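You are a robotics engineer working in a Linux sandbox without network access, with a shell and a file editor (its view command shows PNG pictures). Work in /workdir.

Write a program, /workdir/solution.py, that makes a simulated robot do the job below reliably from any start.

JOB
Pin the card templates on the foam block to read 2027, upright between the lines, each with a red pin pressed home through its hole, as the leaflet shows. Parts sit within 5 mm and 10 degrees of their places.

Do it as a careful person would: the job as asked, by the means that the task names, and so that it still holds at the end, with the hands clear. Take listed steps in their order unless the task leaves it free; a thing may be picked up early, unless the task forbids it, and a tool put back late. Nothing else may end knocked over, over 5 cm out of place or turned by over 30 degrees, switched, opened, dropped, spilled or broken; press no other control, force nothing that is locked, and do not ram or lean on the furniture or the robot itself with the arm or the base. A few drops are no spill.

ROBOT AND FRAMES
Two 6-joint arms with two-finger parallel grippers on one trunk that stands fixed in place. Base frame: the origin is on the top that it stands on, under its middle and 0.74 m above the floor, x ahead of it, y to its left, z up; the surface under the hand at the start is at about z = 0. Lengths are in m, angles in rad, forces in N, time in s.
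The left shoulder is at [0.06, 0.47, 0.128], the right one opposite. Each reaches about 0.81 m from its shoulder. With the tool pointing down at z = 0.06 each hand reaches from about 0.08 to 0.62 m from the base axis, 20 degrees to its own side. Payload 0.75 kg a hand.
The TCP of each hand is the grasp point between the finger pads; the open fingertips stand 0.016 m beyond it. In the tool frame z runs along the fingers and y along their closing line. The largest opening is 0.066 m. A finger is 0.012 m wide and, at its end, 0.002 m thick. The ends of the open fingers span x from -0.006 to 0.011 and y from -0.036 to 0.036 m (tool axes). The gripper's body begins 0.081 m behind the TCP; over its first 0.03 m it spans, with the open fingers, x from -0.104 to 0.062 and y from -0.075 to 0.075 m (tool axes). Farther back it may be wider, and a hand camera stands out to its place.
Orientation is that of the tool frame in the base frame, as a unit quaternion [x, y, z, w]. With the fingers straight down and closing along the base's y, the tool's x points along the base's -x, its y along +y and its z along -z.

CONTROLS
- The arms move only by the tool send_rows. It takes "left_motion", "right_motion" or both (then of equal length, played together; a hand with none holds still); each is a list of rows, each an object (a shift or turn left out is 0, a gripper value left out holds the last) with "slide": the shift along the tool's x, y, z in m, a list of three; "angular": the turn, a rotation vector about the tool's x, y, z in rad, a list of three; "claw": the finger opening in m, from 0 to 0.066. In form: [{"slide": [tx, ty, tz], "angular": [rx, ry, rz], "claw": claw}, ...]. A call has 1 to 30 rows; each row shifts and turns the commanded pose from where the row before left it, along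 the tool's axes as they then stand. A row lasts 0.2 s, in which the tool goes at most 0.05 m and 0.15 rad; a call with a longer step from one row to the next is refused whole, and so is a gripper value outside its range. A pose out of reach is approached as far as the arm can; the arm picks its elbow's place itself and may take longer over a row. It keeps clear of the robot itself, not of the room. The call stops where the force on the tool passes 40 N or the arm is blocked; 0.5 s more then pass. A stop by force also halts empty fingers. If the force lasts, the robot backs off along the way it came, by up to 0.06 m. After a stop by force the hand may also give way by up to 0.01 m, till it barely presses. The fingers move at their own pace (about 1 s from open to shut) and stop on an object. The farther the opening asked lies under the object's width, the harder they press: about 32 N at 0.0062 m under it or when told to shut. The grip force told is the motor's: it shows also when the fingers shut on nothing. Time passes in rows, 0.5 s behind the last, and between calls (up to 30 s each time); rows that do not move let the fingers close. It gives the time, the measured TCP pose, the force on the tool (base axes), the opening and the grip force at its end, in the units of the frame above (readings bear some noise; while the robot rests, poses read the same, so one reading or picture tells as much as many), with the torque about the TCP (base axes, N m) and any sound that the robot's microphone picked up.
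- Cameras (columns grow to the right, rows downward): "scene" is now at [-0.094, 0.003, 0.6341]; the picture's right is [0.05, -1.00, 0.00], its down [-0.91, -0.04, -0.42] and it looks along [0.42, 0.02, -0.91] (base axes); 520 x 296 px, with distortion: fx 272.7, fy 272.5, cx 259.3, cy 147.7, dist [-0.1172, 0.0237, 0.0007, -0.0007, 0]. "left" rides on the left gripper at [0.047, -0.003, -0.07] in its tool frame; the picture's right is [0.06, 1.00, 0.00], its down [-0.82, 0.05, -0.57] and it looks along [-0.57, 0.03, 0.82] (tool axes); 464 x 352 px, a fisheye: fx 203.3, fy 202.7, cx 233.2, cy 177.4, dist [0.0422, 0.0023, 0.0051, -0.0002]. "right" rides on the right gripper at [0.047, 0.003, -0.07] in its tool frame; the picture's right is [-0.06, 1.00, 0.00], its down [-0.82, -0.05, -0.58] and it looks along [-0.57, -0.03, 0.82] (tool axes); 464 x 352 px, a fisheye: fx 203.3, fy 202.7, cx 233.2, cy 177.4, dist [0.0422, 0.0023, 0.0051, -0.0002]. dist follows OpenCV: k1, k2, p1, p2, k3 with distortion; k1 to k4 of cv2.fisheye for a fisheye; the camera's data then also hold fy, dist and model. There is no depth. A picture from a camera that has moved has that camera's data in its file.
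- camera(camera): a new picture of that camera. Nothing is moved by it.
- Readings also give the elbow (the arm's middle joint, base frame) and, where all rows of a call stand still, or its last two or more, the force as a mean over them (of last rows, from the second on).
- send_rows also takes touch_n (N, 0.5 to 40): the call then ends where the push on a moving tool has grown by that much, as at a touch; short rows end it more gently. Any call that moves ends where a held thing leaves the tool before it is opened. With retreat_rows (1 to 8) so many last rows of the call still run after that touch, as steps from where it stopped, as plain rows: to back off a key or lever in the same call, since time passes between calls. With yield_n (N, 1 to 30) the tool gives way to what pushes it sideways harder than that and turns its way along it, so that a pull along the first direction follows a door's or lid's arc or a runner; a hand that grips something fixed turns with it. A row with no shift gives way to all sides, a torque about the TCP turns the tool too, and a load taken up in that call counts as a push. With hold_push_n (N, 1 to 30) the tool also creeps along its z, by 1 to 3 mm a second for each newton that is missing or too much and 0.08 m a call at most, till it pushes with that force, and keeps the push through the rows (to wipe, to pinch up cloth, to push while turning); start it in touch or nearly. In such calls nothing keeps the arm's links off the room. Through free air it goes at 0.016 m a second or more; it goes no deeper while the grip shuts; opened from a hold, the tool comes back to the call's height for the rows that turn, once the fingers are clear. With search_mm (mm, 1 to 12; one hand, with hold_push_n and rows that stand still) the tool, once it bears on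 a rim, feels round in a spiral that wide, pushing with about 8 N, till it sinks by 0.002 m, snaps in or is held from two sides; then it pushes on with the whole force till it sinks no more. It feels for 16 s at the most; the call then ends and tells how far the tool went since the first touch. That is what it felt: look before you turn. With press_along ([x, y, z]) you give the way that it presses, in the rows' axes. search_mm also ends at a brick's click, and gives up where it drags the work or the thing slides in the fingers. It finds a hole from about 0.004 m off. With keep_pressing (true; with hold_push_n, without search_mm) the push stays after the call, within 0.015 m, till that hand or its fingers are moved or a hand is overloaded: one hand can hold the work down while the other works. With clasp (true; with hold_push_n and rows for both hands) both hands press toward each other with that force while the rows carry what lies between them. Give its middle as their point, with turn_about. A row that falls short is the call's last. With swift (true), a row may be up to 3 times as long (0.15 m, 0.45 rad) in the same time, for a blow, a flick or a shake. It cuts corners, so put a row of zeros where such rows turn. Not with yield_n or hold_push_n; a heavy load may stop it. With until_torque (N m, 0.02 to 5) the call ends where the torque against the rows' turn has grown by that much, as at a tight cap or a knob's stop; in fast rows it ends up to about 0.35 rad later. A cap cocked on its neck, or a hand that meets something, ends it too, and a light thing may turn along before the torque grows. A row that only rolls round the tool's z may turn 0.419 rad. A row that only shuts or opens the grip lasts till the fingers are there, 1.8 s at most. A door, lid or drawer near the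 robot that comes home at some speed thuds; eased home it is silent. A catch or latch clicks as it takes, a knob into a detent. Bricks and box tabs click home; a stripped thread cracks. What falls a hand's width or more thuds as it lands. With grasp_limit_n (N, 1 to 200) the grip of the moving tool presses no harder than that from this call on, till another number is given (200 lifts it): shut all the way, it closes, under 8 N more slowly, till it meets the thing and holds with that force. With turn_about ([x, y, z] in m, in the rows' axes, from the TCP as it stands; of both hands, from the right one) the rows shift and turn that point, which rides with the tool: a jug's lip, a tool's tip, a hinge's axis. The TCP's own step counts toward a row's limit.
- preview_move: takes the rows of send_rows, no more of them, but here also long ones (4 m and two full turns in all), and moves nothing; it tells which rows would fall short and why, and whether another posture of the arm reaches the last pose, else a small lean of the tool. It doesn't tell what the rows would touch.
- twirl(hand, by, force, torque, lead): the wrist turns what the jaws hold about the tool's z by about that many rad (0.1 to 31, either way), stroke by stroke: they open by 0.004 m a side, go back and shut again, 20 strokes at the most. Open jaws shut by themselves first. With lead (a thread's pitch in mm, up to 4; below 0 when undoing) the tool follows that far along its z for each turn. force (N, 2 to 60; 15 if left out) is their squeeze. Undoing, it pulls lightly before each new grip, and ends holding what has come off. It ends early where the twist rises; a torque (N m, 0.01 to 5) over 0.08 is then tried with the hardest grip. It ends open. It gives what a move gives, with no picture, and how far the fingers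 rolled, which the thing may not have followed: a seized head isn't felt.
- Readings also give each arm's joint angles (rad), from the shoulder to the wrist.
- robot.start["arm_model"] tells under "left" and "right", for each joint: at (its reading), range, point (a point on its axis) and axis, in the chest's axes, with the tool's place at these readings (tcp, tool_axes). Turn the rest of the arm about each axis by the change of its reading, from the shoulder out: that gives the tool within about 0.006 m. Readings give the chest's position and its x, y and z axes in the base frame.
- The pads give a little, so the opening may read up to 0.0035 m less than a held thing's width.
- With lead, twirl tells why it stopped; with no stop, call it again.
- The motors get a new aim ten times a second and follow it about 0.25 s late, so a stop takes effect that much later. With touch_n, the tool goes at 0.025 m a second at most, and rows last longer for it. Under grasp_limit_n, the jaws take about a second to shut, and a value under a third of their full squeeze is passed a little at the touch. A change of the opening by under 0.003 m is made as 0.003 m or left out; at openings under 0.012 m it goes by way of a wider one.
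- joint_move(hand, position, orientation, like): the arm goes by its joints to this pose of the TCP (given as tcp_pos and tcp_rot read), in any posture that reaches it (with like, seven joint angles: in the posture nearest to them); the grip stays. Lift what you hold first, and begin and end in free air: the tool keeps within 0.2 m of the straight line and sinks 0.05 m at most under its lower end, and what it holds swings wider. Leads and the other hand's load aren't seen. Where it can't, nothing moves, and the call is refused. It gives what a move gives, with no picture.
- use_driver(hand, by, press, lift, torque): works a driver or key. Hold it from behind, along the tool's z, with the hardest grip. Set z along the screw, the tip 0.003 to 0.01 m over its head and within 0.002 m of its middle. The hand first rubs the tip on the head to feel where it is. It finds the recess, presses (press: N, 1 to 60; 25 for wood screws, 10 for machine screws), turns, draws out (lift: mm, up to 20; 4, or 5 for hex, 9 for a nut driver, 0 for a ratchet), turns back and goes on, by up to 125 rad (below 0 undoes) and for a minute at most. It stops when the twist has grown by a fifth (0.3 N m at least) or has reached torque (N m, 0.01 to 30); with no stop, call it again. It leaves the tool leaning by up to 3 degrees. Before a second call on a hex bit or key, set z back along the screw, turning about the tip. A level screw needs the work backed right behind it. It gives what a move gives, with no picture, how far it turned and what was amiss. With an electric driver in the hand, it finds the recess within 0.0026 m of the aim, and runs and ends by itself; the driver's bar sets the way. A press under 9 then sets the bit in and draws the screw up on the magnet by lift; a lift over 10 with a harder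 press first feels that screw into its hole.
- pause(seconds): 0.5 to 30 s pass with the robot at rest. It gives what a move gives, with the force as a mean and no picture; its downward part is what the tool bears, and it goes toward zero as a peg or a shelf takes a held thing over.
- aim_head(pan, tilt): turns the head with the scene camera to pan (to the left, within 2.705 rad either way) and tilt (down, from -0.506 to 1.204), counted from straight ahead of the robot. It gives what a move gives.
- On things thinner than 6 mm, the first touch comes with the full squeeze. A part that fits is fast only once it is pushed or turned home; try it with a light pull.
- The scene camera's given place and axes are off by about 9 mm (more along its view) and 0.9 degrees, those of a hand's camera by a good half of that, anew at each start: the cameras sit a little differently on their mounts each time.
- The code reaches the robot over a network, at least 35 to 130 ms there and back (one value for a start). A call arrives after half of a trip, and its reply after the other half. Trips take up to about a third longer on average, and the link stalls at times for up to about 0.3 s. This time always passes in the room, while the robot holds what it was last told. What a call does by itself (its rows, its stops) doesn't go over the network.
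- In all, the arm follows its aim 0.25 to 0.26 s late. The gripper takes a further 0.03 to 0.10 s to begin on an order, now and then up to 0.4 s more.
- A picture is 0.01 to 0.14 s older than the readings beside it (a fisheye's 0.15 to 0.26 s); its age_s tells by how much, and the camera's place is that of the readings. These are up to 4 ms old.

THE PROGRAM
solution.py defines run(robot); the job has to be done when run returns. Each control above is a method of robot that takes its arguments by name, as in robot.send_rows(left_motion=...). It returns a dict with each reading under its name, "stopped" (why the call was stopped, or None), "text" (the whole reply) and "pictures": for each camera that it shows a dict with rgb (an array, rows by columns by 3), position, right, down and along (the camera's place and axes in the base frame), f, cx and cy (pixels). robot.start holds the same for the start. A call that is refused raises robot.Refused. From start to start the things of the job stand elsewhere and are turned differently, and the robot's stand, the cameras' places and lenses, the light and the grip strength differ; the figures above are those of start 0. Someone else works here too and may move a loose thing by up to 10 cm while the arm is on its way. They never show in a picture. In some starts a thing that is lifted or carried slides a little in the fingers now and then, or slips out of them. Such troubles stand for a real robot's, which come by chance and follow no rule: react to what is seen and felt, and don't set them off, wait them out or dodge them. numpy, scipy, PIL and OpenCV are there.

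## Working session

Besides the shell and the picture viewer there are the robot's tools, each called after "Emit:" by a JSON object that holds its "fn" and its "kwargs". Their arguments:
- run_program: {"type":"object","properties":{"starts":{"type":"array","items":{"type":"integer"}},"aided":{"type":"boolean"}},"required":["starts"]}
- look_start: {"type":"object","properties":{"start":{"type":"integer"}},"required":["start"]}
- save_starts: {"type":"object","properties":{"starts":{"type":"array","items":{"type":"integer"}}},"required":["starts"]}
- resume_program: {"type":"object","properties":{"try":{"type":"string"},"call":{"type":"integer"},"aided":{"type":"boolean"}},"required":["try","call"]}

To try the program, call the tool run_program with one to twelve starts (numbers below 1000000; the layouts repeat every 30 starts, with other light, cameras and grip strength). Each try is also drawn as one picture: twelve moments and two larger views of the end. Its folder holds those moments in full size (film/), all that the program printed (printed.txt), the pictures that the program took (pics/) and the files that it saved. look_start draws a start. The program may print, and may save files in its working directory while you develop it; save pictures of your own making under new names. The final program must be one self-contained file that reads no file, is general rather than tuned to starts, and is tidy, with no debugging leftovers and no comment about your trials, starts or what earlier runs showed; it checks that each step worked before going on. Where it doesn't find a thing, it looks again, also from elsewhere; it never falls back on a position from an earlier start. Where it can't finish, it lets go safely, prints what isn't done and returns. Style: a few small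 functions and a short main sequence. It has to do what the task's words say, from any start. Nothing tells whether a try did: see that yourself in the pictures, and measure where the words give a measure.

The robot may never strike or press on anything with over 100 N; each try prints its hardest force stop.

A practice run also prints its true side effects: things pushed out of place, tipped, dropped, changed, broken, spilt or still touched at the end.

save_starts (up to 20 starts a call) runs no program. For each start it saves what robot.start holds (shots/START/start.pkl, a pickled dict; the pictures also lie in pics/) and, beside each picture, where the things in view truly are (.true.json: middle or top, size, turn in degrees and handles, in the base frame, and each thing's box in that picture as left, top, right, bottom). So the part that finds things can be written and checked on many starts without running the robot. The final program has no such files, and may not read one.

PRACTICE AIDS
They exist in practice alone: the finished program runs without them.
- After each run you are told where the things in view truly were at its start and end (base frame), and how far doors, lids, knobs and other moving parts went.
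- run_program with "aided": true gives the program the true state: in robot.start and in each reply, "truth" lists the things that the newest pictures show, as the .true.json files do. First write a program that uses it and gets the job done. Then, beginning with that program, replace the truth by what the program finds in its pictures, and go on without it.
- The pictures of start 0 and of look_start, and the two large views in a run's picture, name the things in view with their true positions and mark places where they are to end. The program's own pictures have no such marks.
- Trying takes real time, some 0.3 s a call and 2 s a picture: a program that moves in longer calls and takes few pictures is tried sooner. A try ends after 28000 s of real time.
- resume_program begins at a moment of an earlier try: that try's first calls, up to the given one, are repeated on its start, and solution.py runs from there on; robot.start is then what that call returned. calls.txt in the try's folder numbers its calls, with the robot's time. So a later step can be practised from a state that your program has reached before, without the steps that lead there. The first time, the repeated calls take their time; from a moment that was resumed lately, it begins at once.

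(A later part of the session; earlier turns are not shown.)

View /tmp/a.png

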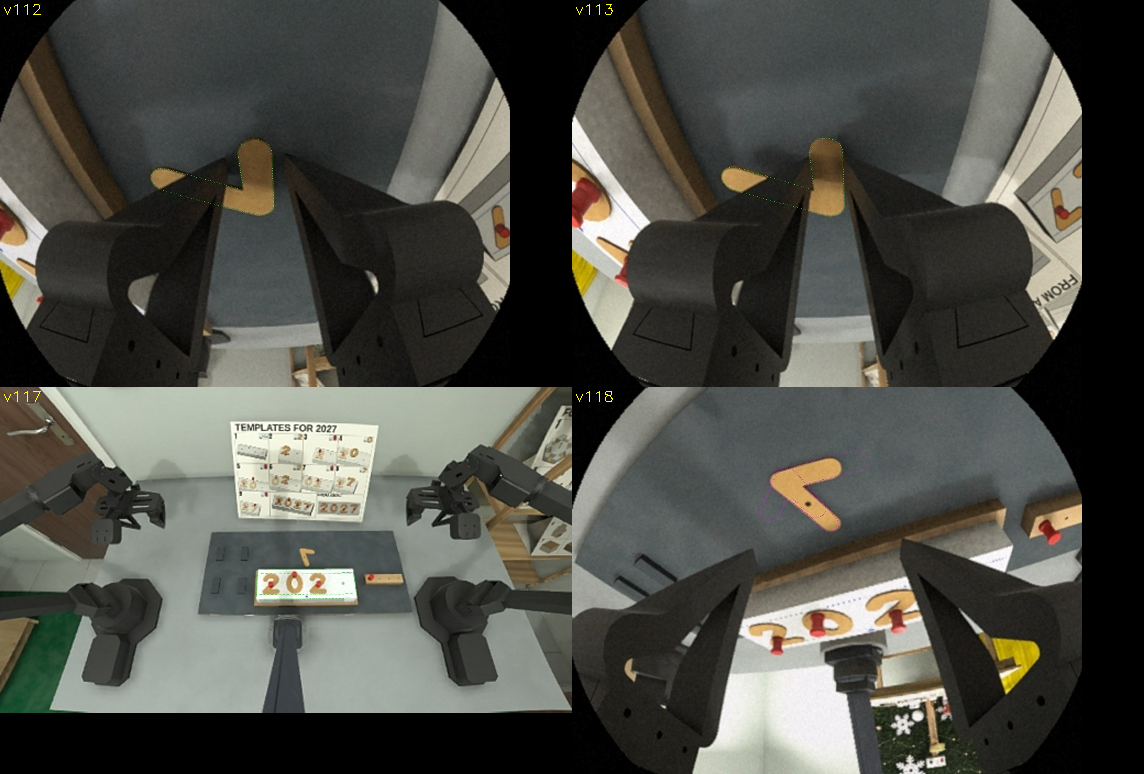

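```bash
cd /workdir && for d in runs/02[78]_* runs/03[017]_*; do grep -v "^    v" $d/log.txt | grep -E "  pick|miss|inhand|left the tool;|place tilt|set_down" | grep -v Setback | tr '\n' ';' | sed 's/  */ /g; s/pick/\npick/g' | grep -E "inhand|left the" | sed "s|^|$(basename $d) |; s/ call [0-9]*//g; s/F \[[^]]*\]//" | cut -c1-230; done; echo; for d in runs/02[78]_* runs/03[17]_*; do grep -v "^    v" $d/log.txt | grep -A1 -E "  pick left 7 w 14" | grep miss | sed 's/\[ */[/; s/\]/ ]/' | awk '{printf "%s ", $4}'; done; echo; grep -h "two-view" runs/02[78]_*/log.txt runs/03[17]_*/log.txt | sed 's/[()|]/ /g' | awk '{d=sqrt($2*$2+$3*$3+$4*$4); if(d>2.8) print}' | head
```

```text
027_start15 pick left 0 w 44.8 h0 l19; miss [ 0.2 0.2 -0.1] ; inhand shift (1.6 0.3 1.2 | -0.1 0.2 -0.3) 44.5; place tilt 0 h0 l19; 
027_start24 pick left 7 w 46 h0 l20; miss [ 0. -0. -0.7] ; inhand shift (2.1 -0.1 1.4 | 1.4 0.2 -0.9) 45.2; place tilt 0 h0 l19; 
027_start29 pick left 2 w 44 h-1 l20; miss [ 0.1 -0. 0.4] ; inhand shift (0.7 -0.0 1.7 | -0.5 0.7 -0.1) 42.9; place tilt 0 h0 l19; 
027_start29 pick left 0 w 44.8 h0 l19; miss [ 0.2 -0.1 0.4] ; place tilt 0 h0 l19; inhand shift (-0.4 -0.0 -0.8 | 0.4 0.3 -5.8) 44.2; 
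027_start29 pick left 2 w 44 h-1 l20; miss [ 0.1 -0.1 -0.3] ; place tilt 0 h0 l19; inhand shift (-1.1 -0.1 -1.0 | -0.2 1.2 0.1) 42.9; 
027_start31 pick left 2 w 44 h0 l20; miss [-0.2 -0.3 -0.3] ; place tilt 0 h-1 l19; inhand shift (-0.2 1.2 -0.4 | -0.1 -0.5 -5.7) 42.6; 
027_start31 pick left 2 w 44 h0 l20; miss [ 0.1 -0.2 0.5] ; inhand shift (1.4 -0.1 1.1 | -0.0 -0.1 0.2) 43.2; place tilt 0 h0 l19; 
027_start31 pick right 7 w 14 h-27 l20; miss [0.5 0.5 2.9] ; place tilt 0 h-26 l19; #331 stopped in row 3 (right hand): the held thing left the tool; the commanded pose is now the measured one; 
027_start32 pick left 2 w 44 h0 l20; miss [-0.4 -0.2 -0.4] ; inhand shift (0.8 -0.3 2.6 | 0.2 0.3 0.0) 42.8; place tilt 0 h0 l19; 
027_start32 pick left 0 w 58 h90 l19; miss [-0.1 1. -0.5] ; inhand shift (-0.4 -0.7 -0.3 | -1.2 -1.0 3.0) 57.6; place tilt 0 h87 l18; 
027_start32 pick left 7 w 14 h90 l33; miss [0.1 0. 0.1] ; place tilt 4 h88 l35; inhand shift (0.5 -0.2 -0.7 | 0.9 0.9 -3.9) 13.4; 
027_start33 pick left 2 w 44 h0 l20; miss [-0.4 0.4 -0.1] ; inhand shift (1.0 0.2 1.3 | 0.4 0.1 -0.7) 43.1; place tilt 0 h0 l19; 
027_start33 pick left 0 w 44.8 h0 l19; miss [ 0.2 -0.2 -0.8] ; place tilt 0 h0 l19; inhand shift (0.2 0.1 -0.1 | -1.1 0.2 6.3) 43.7; 
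027_start33 pick left 2 w 44 h0 l20; miss [ 0.4 -0.2 0. ] ; place tilt 0 h0 l20; inhand shift (-0.3 1.2 -0.5 | 0.0 -0.2 -5.2) 42.8; 
027_start33 pick left 7 w 14 h89 l19; miss [-0.1 -0.4 0.6] ; inhand shift (0.1 -1.2 -0.4 | -2.6 0.7 0.2) 13.3; place tilt 12 h89 l20; 
027_start34 pick left 7 w 14 h90 l33; miss [-0.3 0.2 0. ] ; inhand shift (-0.2 -1.3 0.8 | -1.6 1.1 -0.6) 13.5; place tilt 8 h90 l33; 
027_start35 pick left 7 w 14 h89 l19; miss [ 0.1 -0.8 1.4] ; place tilt 12 h89 l21; inhand shift (-0.4 -1.0 -1.2 | 0.2 0.7 -1.3) 13.3; 
027_start37 pick left 2 w 44 h0 l20; miss [0.5 0.2 0.4] ; inhand shift (1.1 0.1 1.1 | 0.1 -0.2 0.8) 42.9; place tilt 0 h-1 l20; 
027_start37 pick left 2 w 44 h0 l20; miss [0.3 0.5 0.5] ; inhand shift (1.5 0.3 1.0 | 0.4 -0.5 0.5) 42.9; place tilt 0 h-1 l20; 
027_start37 pick left 7 w 14 h89 l26; miss [-0.1 0.2 0.9] ; inhand shift (-0.0 -1.1 1.0 | -2.5 0.7 1.0) 13.7; place tilt 12 h88 l27; inhand shift (-0.6 -1.5 -1.6 | -0.2 1.0 -2.7) 13.7; 
027_start38 pick left 2 w 44 h0 l20; miss [-0.5 0.4 -1.3] ; inhand shift (-0.5 0.2 2.0 | 0.0 0.4 0.6) 43.2; place tilt 0 h0 l19; 
027_start38 pick left 2 w 14 h89 l19; miss [ 0.1 -1.6 2.1] ; inhand shift (0.4 0.1 0.2 | -0.9 0.8 3.2) 13.8; place tilt 12 h86 l23; 
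027_start38 pick left 7 w 14 h89 l19; miss [0.1 0.4 0.9] ; inhand shift (0.2 -0.7 -0.1 | -2.5 0.8 0.2) 13.5; set_down left 7 (100.0 0.0 -42.0 | 0.0 0.0 -0.0); 
027_start39 pick left 7 w 46 h0 l19; miss [-0.2 0. -0.5] ; inhand shift (2.0 -0.3 0.7 | 0.6 0.1 -0.1) 45.4; place tilt 0 h0 l20; 
028_start100 pick left 2 w 44 h0 l20; miss [ 0.3 0.5 -0.1] ; inhand shift (-0.0 0.1 2.2 | -0.1 0.6 1.2) 43.3; place tilt 0 h-1 l19; 
028_start101 pick left 2 w 14 h89 l26; miss [ 1.1 -1.4 2.3] ; inhand shift (1.7 3.4 -1.4 | -0.2 -1.4 -7.7) 12.9; place tilt 12 h97 l28; 
028_start103 pick left 7 w 14 h91 l19; miss [ 0.5 -0.6 1.4] ; inhand shift (0.6 -1.5 -0.3 | -1.9 0.5 0.9) 13.4; set_down left 7 (100.0 0.0 -42.0 | -0.0 0.0 -0.0); 
028_start105 pick left 2 w 44 h0 l20; miss [-0.1 -0.2 -0. ] ; inhand shift (0.6 -0.3 1.5 | 0.1 0.8 -0.1) 43.2; place tilt 0 h0 l19; 
028_start105 pick left 0 w 44.8 h0 l19; miss [-0.4 -0.1 -1.8] ; place tilt 0 h0 l19; inhand shift (0.1 0.0 -0.3 | -1.3 -0.0 6.6) 43.9; 
028_start105 pick left 2 w 44 h0 l19; miss [0.6 0.2 0. ] ; place tilt 0 h0 l19; inhand shift (-1.2 1.5 -0.8 | 0.3 -0.3 -6.8) 42.4; 
028_start106 pick left 2 w 44 h0 l20; miss [ 0.1 -0.1 -0.3] ; inhand shift (1.5 -0.0 1.2 | 0.3 -0.2 -0.2) 42.9; place tilt 0 h0 l20; 
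028_start106 pick left 7 w 14 h89 l19; miss [-0.3 -0.8 1.3] ; place tilt 8 h88 l19; inhand shift (0.4 0.5 0.9 | -1.1 -2.9 0.9) 13.3; 
028_start107 pick left 7 w 14 h89 l26; miss [ 0.5 -1. 1.6] ; place tilt 12 h88 l27; inhand shift (-0.6 -1.5 -1.2 | 0.1 0.4 -1.2) 13.7; inhand shift (0.6 1.3 1.2 | -0.3 -1.0 1.4) 13.7; 
028_start109 pick left 2 w 44 h0 l20; miss [ 0.5 -0. -0. ] ; inhand shift (0.5 -0.4 1.5 | 0.2 -0.1 0.1) 43.2; place tilt 0 h0 l19; 
028_start109 pick left 7 w 14 h90 l19; miss [ 1.1 -0.4 1.1] ; inhand shift (1.4 -1.1 0.0 | -1.5 1.8 1.2) 13.3; place tilt 12 h89 l20; inhand shift (0.5 0.7 1.0 | -0.9 -2.7 1.3) 13.3; set_down left 7 (100.0 0.0 -42.0 | -0.0 0.0 -0.
028_start110 pick left 0 w 44.8 h0 l19; miss [-0.3 -0.4 -0.5] ; place tilt 0 h0 l19; inhand shift (0.5 0.1 0.1 | -0.6 -0.1 5.6) 43.9; 
028_start110 pick left 0 w 14 h-17 l19; miss [-0. -0.2 3.2] ; inhand shift (-1.0 1.6 -0.9 | 0.4 1.2 -3.7) 12.7; place tilt 0 h-22 l17; 
028_start110 pick left 7 w 14 h89 l26; miss [1. 0.1 1. ] ; place tilt 8 h89 l26; inhand shift (0.1 0.5 1.6 | -4.7 -1.6 0.7) 13.2; inhand shift (0.1 0.5 -0.9 | 4.6 1.3 0.3) 13.2; 
028_start120 pick left 2 w 44 h-1 l20; miss [ 0.4 -0. -0.1] ; place tilt 0 h0 l19; inhand shift (-1.1 1.4 -0.4 | 0.2 -0.5 -6.4) 42.3; 
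028_start120 pick right LyingPin w 12 h14 l19; miss [-0.4 0.3 0. ] ; inhand shift (-2.0 0.1 0.7 | -0.0 1.3 0.9) 11.0; set_down right pin (100.0 -60.0 -42.0 | 0.0 0.0 90.0); 
030_start1 pick left 2 w 44 h0 l20; miss [-0.7 0.6 -0. ] ; place tilt 0 h11 l19; inhand shift (-1.0 0.8 -0.0 | 0.3 -0.6 -4.0) 42.9; 
030_start1 pick left 0 w 44.8 h0 l19; miss [-0.7 0.5 -0.6] ; place tilt 0 h-10 l19; inhand shift (-0.0 -0.1 -0.4 | -0.5 0.1 8.4) 43.5; 
030_start1 pick left 0 w 14 h-35 l19; miss [0.2 0.1 2.9] ; inhand shift (-0.7 2.0 -1.1 | 0.4 1.8 -3.5) 12.8; place tilt 0 h-33 l18; 
030_start1 pick left 2 w 44 h0 l27; miss [ 0.4 -0.2 -0.5] ; inhand shift (1.0 -0.6 1.0 | 0.4 0.1 -0.2) 43.2; place tilt 0 h-11 l26; 
030_start1 pick left 7 w 14 h89 l33; miss [-0.8 0.2 0.3] ; inhand shift (-0.6 -0.5 0.3 | -2.5 0.9 1.5) 13.4; place tilt 4 h74 l32; 
030_start2 pick left 2 w 44 h0 l20; miss [-0.9 -1.4 0.4] ; inhand shift (-0.4 -1.5 1.9 | -0.5 0.2 -0.3) 43.0; place tilt 0 h14 l19; 
030_start2 pick left 0 w 58 h90 l19; miss [ 1.7 -0.4 -0.3] ; inhand shift (1.4 -1.1 0.5 | -1.1 -1.1 3.1) 57.5; place tilt 0 h96 l18; 
030_start2 pick left 7 w 14 h89 l33; miss [ 0.6 -0.9 1.7] ; inhand shift (0.5 -1.4 1.1 | -2.4 1.0 0.2) 13.4; place tilt 12 h79 l34; 
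030_start26 pick left 2 w 44 h0 l20; miss [-0.6 0.3 -0.3] ; inhand shift (0.6 0.2 1.7 | 0.1 0.2 0.0) 43.2; place tilt 0 h11 l19; 
030_start8 pick left 2 w 44 h0 l20; miss [-0.1 -0.4 0.2] ; inhand shift (1.3 -0.4 1.4 | -0.3 -0.3 1.2) 42.9; place tilt 0 h8 l20; 
030_start8 pick left 7 w 14 h90 l20; miss [ 0. -0.6 1.1] ; inhand shift (-0.3 -0.3 -0.0 | -3.3 0.8 -0.9) 13.4; set_down left 7 (100.0 0.0 -42.0 | 0.0 0.0 0.0); 
031_start111 pick left 2 w 44 h0 l20; miss [ 0.4 -0.6 -0.9] ; inhand shift (1.4 -0.6 0.6 | -0.8 0.5 -0.6) 42.9; place tilt 0 h1 l19; 
031_start111 pick left 2 w 14 h96 l19; miss [ 0.7 -0.3 3.1] ; inhand shift (0.8 1.7 -0.7 | -1.5 -0.5 -9.1) 12.8; place tilt 0 h99 l18; 
031_start114 pick left 2 w 44 h0 l20; miss [ 1.1 -0.5 -0.8] ; inhand shift (1.8 -0.5 1.2 | 0.1 -0.2 -0.9) 42.9; place tilt 0 h0 l20; 
031_start114 pick left 7 w 46 h0 l19; miss [ 0.7 -0.1 0.6] ; inhand shift (1.2 -0.3 1.4 | 1.9 0.3 -1.1) 45.2; place tilt 0 h0 l19; 
031_start114 pick right 7 w 14 h-25 l19; miss [-1. 0.1 2.3] ; place tilt 0 h-26 l19; #321 stopped in row 6 (right hand): the held thing left the tool; the commanded pose is now the measured one; 
031_start116 pick left 0 w 44.8 h0 l19; miss [ 1.3 -0.5 -0.6] ; inhand shift (1.0 -0.5 1.6 | 0.1 0.7 -0.2) 44.5; place tilt 0 h0 l19; 
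031_start117 pick left 2 w 44 h0 l20; miss [-0.4 0.2 -0.1] ; inhand shift (0.8 -0.2 1.5 | -0.0 0.8 1.4) 43.0; place tilt 0 h-2 l19; 
031_start117 pick left 7 w 14 h89 l33; miss [-0.3 -0.4 1.1] ; inhand shift (-0.1 -1.1 0.5 | -3.1 0.7 0.4) 13.3; place tilt 12 h88 l33; 
031_start118 pick left 0 w 44.8 h0 l19; miss [0.2 0.1 0.3] ; inhand shift (1.0 0.1 1.4 | -0.5 -0.0 -0.2) 44.5; place tilt 0 h0 l19; 
031_start118 pick left 7 w 46 h0 l19; miss [-0.2 -0.6 -0.6] ; inhand shift (2.0 -0.5 1.0 | 1.3 -0.2 -1.3) 45.2; place tilt 0 h1 l19; 
031_start122 pick left 2 w 44 h0 l20; miss [ 0.2 -0.6 -0.5] ; inhand shift (1.2 -0.8 2.4 | -0.3 0.9 0.0) 43.0; place tilt 0 h0 l18; 
031_start123 pick left 7 w 14 h90 l27; miss [0.8 0.8 0.4] ; place tilt 12 h89 l28; inhand shift (0.9 1.3 2.7 | -4.3 -3.3 2.3) 13.5; inhand shift (-0.6 -0.2 -1.9 | 4.5 2.4 -1.0) 13.5; 
037_start1004 pick left 7 w 14 h89 l27; miss [ 0.4 -0.3 0.6] ; place tilt 12 h89 l27; inhand shift (-0.5 -1.0 -1.1 | 0.2 0.1 -1.2) 13.4; inhand shift (0.7 1.3 1.8 | -2.4 -2.1 1.6) 13.4; inhand shift (-0.4 -0.4 -1.0 | 2.3 1.8 -0.8)
037_start1016 pick left 0 w 44.8 h0 l19; miss [-0.1 -0.8 0.3] ; inhand shift (1.3 -0.9 0.7 | -0.1 -0.1 0.0) 44.3; place tilt 0 h0 l19; 
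037_start1016 pick left 7 w 14 h90 l20; miss [-0.2 -0.4 0.9] ; inhand shift (-0.3 -0.8 0.3 | -3.1 0.7 -0.7) 13.3; place tilt 0 h90 l16; 
037_start1031 pick left 2 w 14 h88 l33; miss [ 1.3 -1.4 2.8] ; inhand shift (1.4 3.1 -0.2 | -1.0 -0.5 -7.8) 13.2; place tilt 12 h96 l33; set_down left 2 (100.0 0.0 -42.0 | -0.0 0.0 0.0); 
037_start1031 pick left 7 w 14 h89 l19; miss [ 0.6 -0.7 1.4] ; inhand shift (0.7 -1.4 -0.2 | -1.8 0.7 0.4) 13.6; set_down left 7 (100.0 0.0 -42.0 | 0.0 0.0 -0.0); 
037_start1035 pick left 0 w 44.8 h0 l19; miss [0. 0. 0.7] ; place tilt 0 h0 l20; inhand shift (-0.1 0.2 -0.6 | -0.6 0.3 7.6) 43.8; 
037_start1035 pick left 2 w 44 h0 l19; miss [0. 0.4 0.1] ; place tilt 0 h0 l20; inhand shift (1.0 1.6 0.7 | 0.2 -1.1 -7.0) 42.6; inhand shift (-1.3 -0.4 -0.8 | 0.2 0.6 0.1) 42.6; 
037_start1035 pick left 7 w 14 h90 l19; miss [ 0.6 -1. 0.8] ; place tilt 0 h89 l18; inhand shift (0.0 0.1 -1.5 | 4.7 -0.3 0.5) 13.4; inhand shift (-0.1 -0.7 0.1 | 2.4 -1.6 -0.8) 13.4; inhand shift (0.1 0.6 -0.2 | -2.4 2.1 0.1) 13.
037_start1038 pick left 2 w 44 h0 l20; miss [ 0.8 0.3 -0.2] ; inhand shift (0.7 0.2 1.6 | 0.5 0.4 0.5) 43.1; place tilt 0 h0 l19; 
037_start1038 pick left 0 w 44.8 h0 l19; miss [-0.5 0.6 0.3] ; place tilt 0 h0 l19; inhand shift (-0.0 -0.0 -0.2 | 0.4 0.3 -7.0) 44.0; 
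037_start1038 pick left 7 w 46 h0 l20; miss [ 0.6 -0.4 0.3] ; inhand shift (1.5 -0.4 0.7 | 1.4 0.3 -0.6) 45.4; place tilt 0 h0 l19; 
037_start1044 pick left 7 w 46 h0 l19; miss [1.5 0.2 1. ] ; inhand shift (2.6 -0.2 1.7 | 1.2 0.5 0.5) 45.1; place tilt 0 h0 l19; 
037_start1052 pick left 2 w 44 h0 l20; miss [-0.2 1.4 -2.2] ; inhand shift (0.6 1.2 1.1 | 0.3 0.5 0.3) 43.1; place tilt 0 h0 l19; 
037_start1052 pick left 0 w 58 h89 l19; miss [ 0.6 -0. 0.5] ; place tilt 0 h88 l19; inhand shift (0.4 0.4 -0.2 | 0.7 0.5 6.0) 56.4; 
037_start1052 pick left 7 w 14 h89 l34; miss [0.1 0.2 0.9] ; place tilt 0 h87 l32; inhand shift (-0.1 -0.3 -3.0 | 3.8 0.3 -1.5) 13.3; 
037_start1058 pick left 2 w 44 h0 l20; miss [ 0.4 0.7 -1.1] ; inhand shift (1.5 0.2 2.0 | 0.5 -0.1 1.5) 42.9; place tilt 0 h-1 l19; inhand shift (-0.4 -0.3 -2.9 | -2.4 -6.1 -0.4) 42.9; 
037_start1058 pick left 2 w 14 h89 l19; miss [-0.7 -1. 2. ] ; inhand shift (-0.5 1.9 -0.7 | -0.9 0.7 -10.0) 12.6; place tilt 12 h100 l20; set_down left 2 (100.0 0.0 -42.0 | 0.0 0.0 0.0); 
037_start1058 pick right 7 w 14 h90 l9; miss [-0.5 0.9 1.9] ; place tilt 0 h90 l7; #359 stopped in row 2 (right hand): the held thing left the tool; the commanded pose is now the measured one;
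037_start119 pick left 2 w 44 h0 l20; miss [-0.1 0.2 0.2] ; inhand shift (0.2 0.3 1.5 | -0.3 0.2 -0.1) 43.0; place tilt 0 h0 l19; 

0.8 2.1 1.8 0.1 0.6 0. 1.4 1.3 0.9 0.9 0.2 0.6 0.7 1.4 0.8 0.7 1.3 1.6 1.1 1. 1. 1.6 1.4 1. 2.6 0.9 2.4 1.1 2.2 0.2 0.4 0.6 0.9 1.4 0.8 0.9 1.4 0.5 1.6 1. 
  two-view  -0.3 3.3 -0.8   -1.9 0.5 -0.0  tip [1.3 3.8 7.4] tilt 2.6 [2]
  two-view  0.6 3.6 -0.9   -0.6 -1.3 -0.0  tip [ 2.   5.  10.6] tilt 1.5 [0]
  two-view  -0.4 2.8 -0.5   -1.7 1.1 -0.0  tip [-0.5  3.6  9.3] tilt 2.3 [3]
  two-view  -1.1 3.0 -0.8   -2.0 0.1 -0.0  tip [0.7 3.7 9.4] tilt 2.3 [2]
  two-view  -3.9 0.2 -0.7   0.5 4.7 0.0  tip [-1.6  2.8  9.4] tilt 4.9 [1]
  two-view  -2.2 1.4 -1.1   1.4 0.9 0.0  tip [-1.7  4.7  9.1] tilt 1.5 []
  two-view  -2.3 1.1 -1.2   1.3 1.3 0.0  tip [-2.1  4.8  8.8] tilt 1.7 []
  two-view  -3.1 0.5 -3.9   1.8 0.3 -0.0  tip [-2.5  3.   6.9] tilt 1.3 []
```

```bash
cd /workdir && ls && cat mk.sh && wc -l src/* && cp -r src old/c12 && cat src/p7_cards*
```

```text
__pycache__
dev
mk.sh
old
pics
runs
shots
solution.py
src
start0
v
#!/bin/bash
# usage: mk.sh final | mk.sh dev [extra hook files]
cd /workdir
cat src/p[1-8]*.py > dev/lib.py
if [ "$1" = final ]; then cp dev/lib.py solution.py; else shift; cat dev/lib.py dev/hook.py "$@" > solution.py; fi
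python3 -m py_compile solution.py
   95 src/p1_geom.py
  198 src/p2_shapes.py
  171 src/p3_view.py
  231 src/p4_arm.py
   39 src/p5_find.py
  172 src/p6_bench.py
  168 src/p7_cards.py
  232 src/p8_pins.py
 1306 total


# ---------------------------------------------------------------- handling

def pick(bench, arm, shape, pose, grip, width):
    """Close in on a thing, measuring it anew as the hand comes down, and grip it."""
    tilt = tilt_of(pose) / DEG
    doubt = spread(0.01 + 0.3 * tilt, 2, 2, 0.7 + 0.2 * tilt)
    bench.misses += 1
    bench.send_in(arm, pose @ grip, opening_for(width))
    for height in (45, 22):
        arm.move(shifted(pose @ grip, arm.slope() * height))
        pose = arm.look().expect(shape, pose, doubt, COARSE, shifts((8, 8), 8))
    for heights in ((12, 5), (0,)):
        arm.descend(FINGERTIP, tip_of(pose @ grip), heights)
        pose = arm.look().expect(shape, pose, doubt, least=0.4)
    arm.grip(shape, pose, width)


def opening_for(width):
    return min(width + 11, 66)


def grips_on(shape, pose, misses):
    """The grips on a lying thing, (tool pose, width), the best first; each miss puts another first.

    Off its rest only the fingers' very tips get beside a card, and they hold just a single stroke.
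    """
    on_rest = abs(pose[2, 3] - REST_Z) < 3 and tilt_of(pose) < 5 * DEG
    grips = rotated([grip for grip in shape.grips if on_rest or grip[2] < 20], misses)
    flips = rotated((0, 180), misses // len(grips))
    for flip, (point, heading, width), lean in product(flips, grips, (20, 27, 34, 10, 0)):
        yield yawed((*point, shape.GRIP_HEIGHT), (heading + flip) * DEG) @ tool_at((2, 0, 0), 0, lean), width


def take(bench, shape, pose, goals):
    """Grip a lying thing in a way that also suits one of the goals; return the arm and that goal."""
    ways = [(arm, [pose @ grip], opening_for(width), grip, width)
            for arm, (grip, width) in product(bench.free_arms(pose[:3, 3]), grips_on(shape, pose, bench.misses))]
    ways = [(arm, [goal @ grip], opening, grip, width, goal)
            for goal, (arm, _, opening, grip, width) in product(goals, bench.suited(ways))]
    arm, _, _, grip, width, goal = bench.choose(ways, f"the {shape.name}")
    pick(bench, arm, shape, pose, grip, width)
    return arm, goal


def lift(bench, shape, pose, goals):
    arm, goal = take(bench, shape, pose, goals)
    arm.slide(UP * 20, 5)
    measure_load(arm, arm.look())
    bench.misses = 0
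    return arm, goal


def measure_load(arm, view):
    """Learn how the thing now sits in the fingers."""
    arm.check_grip()
    pose = view.expect(arm.load, arm.pose @ arm.held, spread(2.5, 2.5, 2, 1), COARSE[1:], shifts((5, 5), 5), held=True)
    arm.held = inverse(arm.pose) @ pose


# ---------------------------------------------------------------- the cards

YAWS = np.arange(-180, 180, 12) * DEG
TILTS = np.pad(lattice((25, 25), (25, 25)) * DEG, ((0, 0), (0, 4)))


def examine_card(bench, place):
    """The pose of the next digit's card from a close look at a place, or None if it is not there."""
    card, view = bench.card, bench.look_at(place)
    for _, guess in likely_poses(view, card, place, (25, 25), YAWS, 0.45)[:2] if view else []:
        pose = view.fit(card, guess, spread(15, 10, 10, 10), COARSE, TILTS, least=0.7, held=True)
        if pose is not None and tilt_of(pose) < 5 * DEG:
            start = np.r_[0, 0, 0, view.behind(pose[:3, 3], place[2]) - place]
            pose = view.fit(card, yawed(place, yaw_of(pose)), spread(0.01, 3, 4, 0.5), COARSE, [start])
        if pose is not None and tilt_of(pose) < 40 * DEG:
            return hole_end_first(view, pose) if card is NOUGHT else pose


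def hole_end_first(view, pose):
    """The nought's outline fits either way round; its hole tells which is right."""
    def card_colour(pose):
        points = NOUGHT.hole + UP * NOUGHT.TOP + lattice((1, 1, 0), (1, 1, 1))
        return sample(NOUGHT.colour(view.rgb), view.pixels(placed(pose, points))).mean()
    return min(pose, pose @ yawed(0, np.pi), key=card_colour)


def find_card(bench):
    """The pose of a loose card of the next digit: one on the block first, else the nearest."""
    taken, slot = placed(bench.foam, SLOTS[:bench.pinned]), bench.slot[:3, 3]
    for view in bench.views():
        ranked = []
        for likeness, guess in likely_poses(view, bench.card, placed(bench.foam, (40, 0, -25)), (165, 370), YAWS, 0.6):
            place = bench.resting(view, guess[:3, 3], 0)
            if all(distance(place, other) > 20 for other in taken):
                unlikely = likeness < 0.77 and place[2] < FOAM_Z - 1 and not bench.setbacks
                ranked.append((unlikely, distance(place, slot), place))
        for *_, place in sorted(ranked, key=lambda item: item[:2])[:4]:
            pose = examine_card(bench, place)
            if pose is not None:
                return pose
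    raise Trouble(f"no loose {bench.card.name} is in sight")


def lies_well(bench, pose, tolerance):
    """Whether the card lies upright in its slot, with its hole over the block's."""
    turn = np.linalg.norm(twist_between(bench.slot, pose)[:3])
    return distance(placed(pose, bench.card.hole), bench.hole) < tolerance and turn < 5.5 * DEG


def place_card(bench, arm, goal):
    """Lower the card with its hole over the block's, and let it go."""
    arm.travel(shifted(goal @ inverse(arm.held), arm.slope() * 30))
    measure_load(arm, bench.sight(arm))
    if arm.room(goal @ inverse(arm.held)) < 3:
        raise Trouble(f"the slot is beyond the {arm.side} hand's reach")
    arm.move(shifted(goal @ inverse(arm.held), arm.slope() * 18), 8)
    for heights in ((9, 5), (2.5, 0.3)):
        measure_load(arm, bench.sight(arm))
        hole = placed(arm.held, bench.card.hole)
        target = bench.hole + UP * (placed(arm.pose, hole)[2] - arm.lowest())
        arm.descend(hole, target, heights)
    for _ in range(3):
        if distance(placed(arm.pose, hole), target) > 1.3:
            arm.descend(hole, target, (0.3,))
    arm.release()


def lay_card(bench):
    """Bring the next digit's card into its slot, and return its pose there.

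    A hand at the end of its reach lets the card down slanting, or leaves it on the board for the other.
    """
    card, pose = bench.card, find_card(bench)
    goals = [raised(bench.slot, abs(tilt) / 2) @ frame(turn=(0, tilt * DEG, 0)) for tilt in (0, 4, -4, 8, -8, 12, -12)]
    for tries_left in range(4, -1, -1):
        if bench.pierced or lies_well(bench, pose, 1.9 if tries_left > 1 else 2.5):
            return pose
        if not tries_left:
            raise Trouble(f"the {card.name} does not come to lie over its hole")
        arm, goal = lift(bench, card, pose, goals + bench.spare_places)
        if goal[2, 3] < RAIL_Z:
            bench.set_down(arm, [goal, *bench.spare_places])
            pose = find_card(bench)
        else:
            place_card(bench, arm, goal)
            pose = bench.sight(arm).expect(card, bench.slot, spread(0.01, 5, 4, 0.1), COARSE, shifts((6, 6), 6))


def straighten(bench, card, slot):
    """See that a pinned card is still upright; if not, turn it back about its pin."""
    pin = placed(slot, card.hole)
    turns = [twist_between(slot, yawed(pin, yaw * DEG) @ frame(-pin) @ slot) for yaw in range(-20, 21, 5)]
    for tries_left in range(3, -1, -1):
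        view = bench.look_at(slot[:3, 3])
        pose = view and view.fit(card, slot, spread(0.01, 10, 5, 0.1), COARSE[1:], turns)
        if pose is None:
            raise Trouble(f"the pinned {card.name} is not seen")
        askew = yaw_of(inverse(slot) @ pose)
        if abs(askew) < 6.5 * DEG:
            return
        if not tries_left:
            raise Trouble(f"the pinned {card.name} stays askew")
        arm, _ = take(bench, card, pose, [slot])
        try:
            arm.move(yawed(pin, -askew) @ frame(-pin) @ arm.pose, 2)
        finally:
            arm.release()
```

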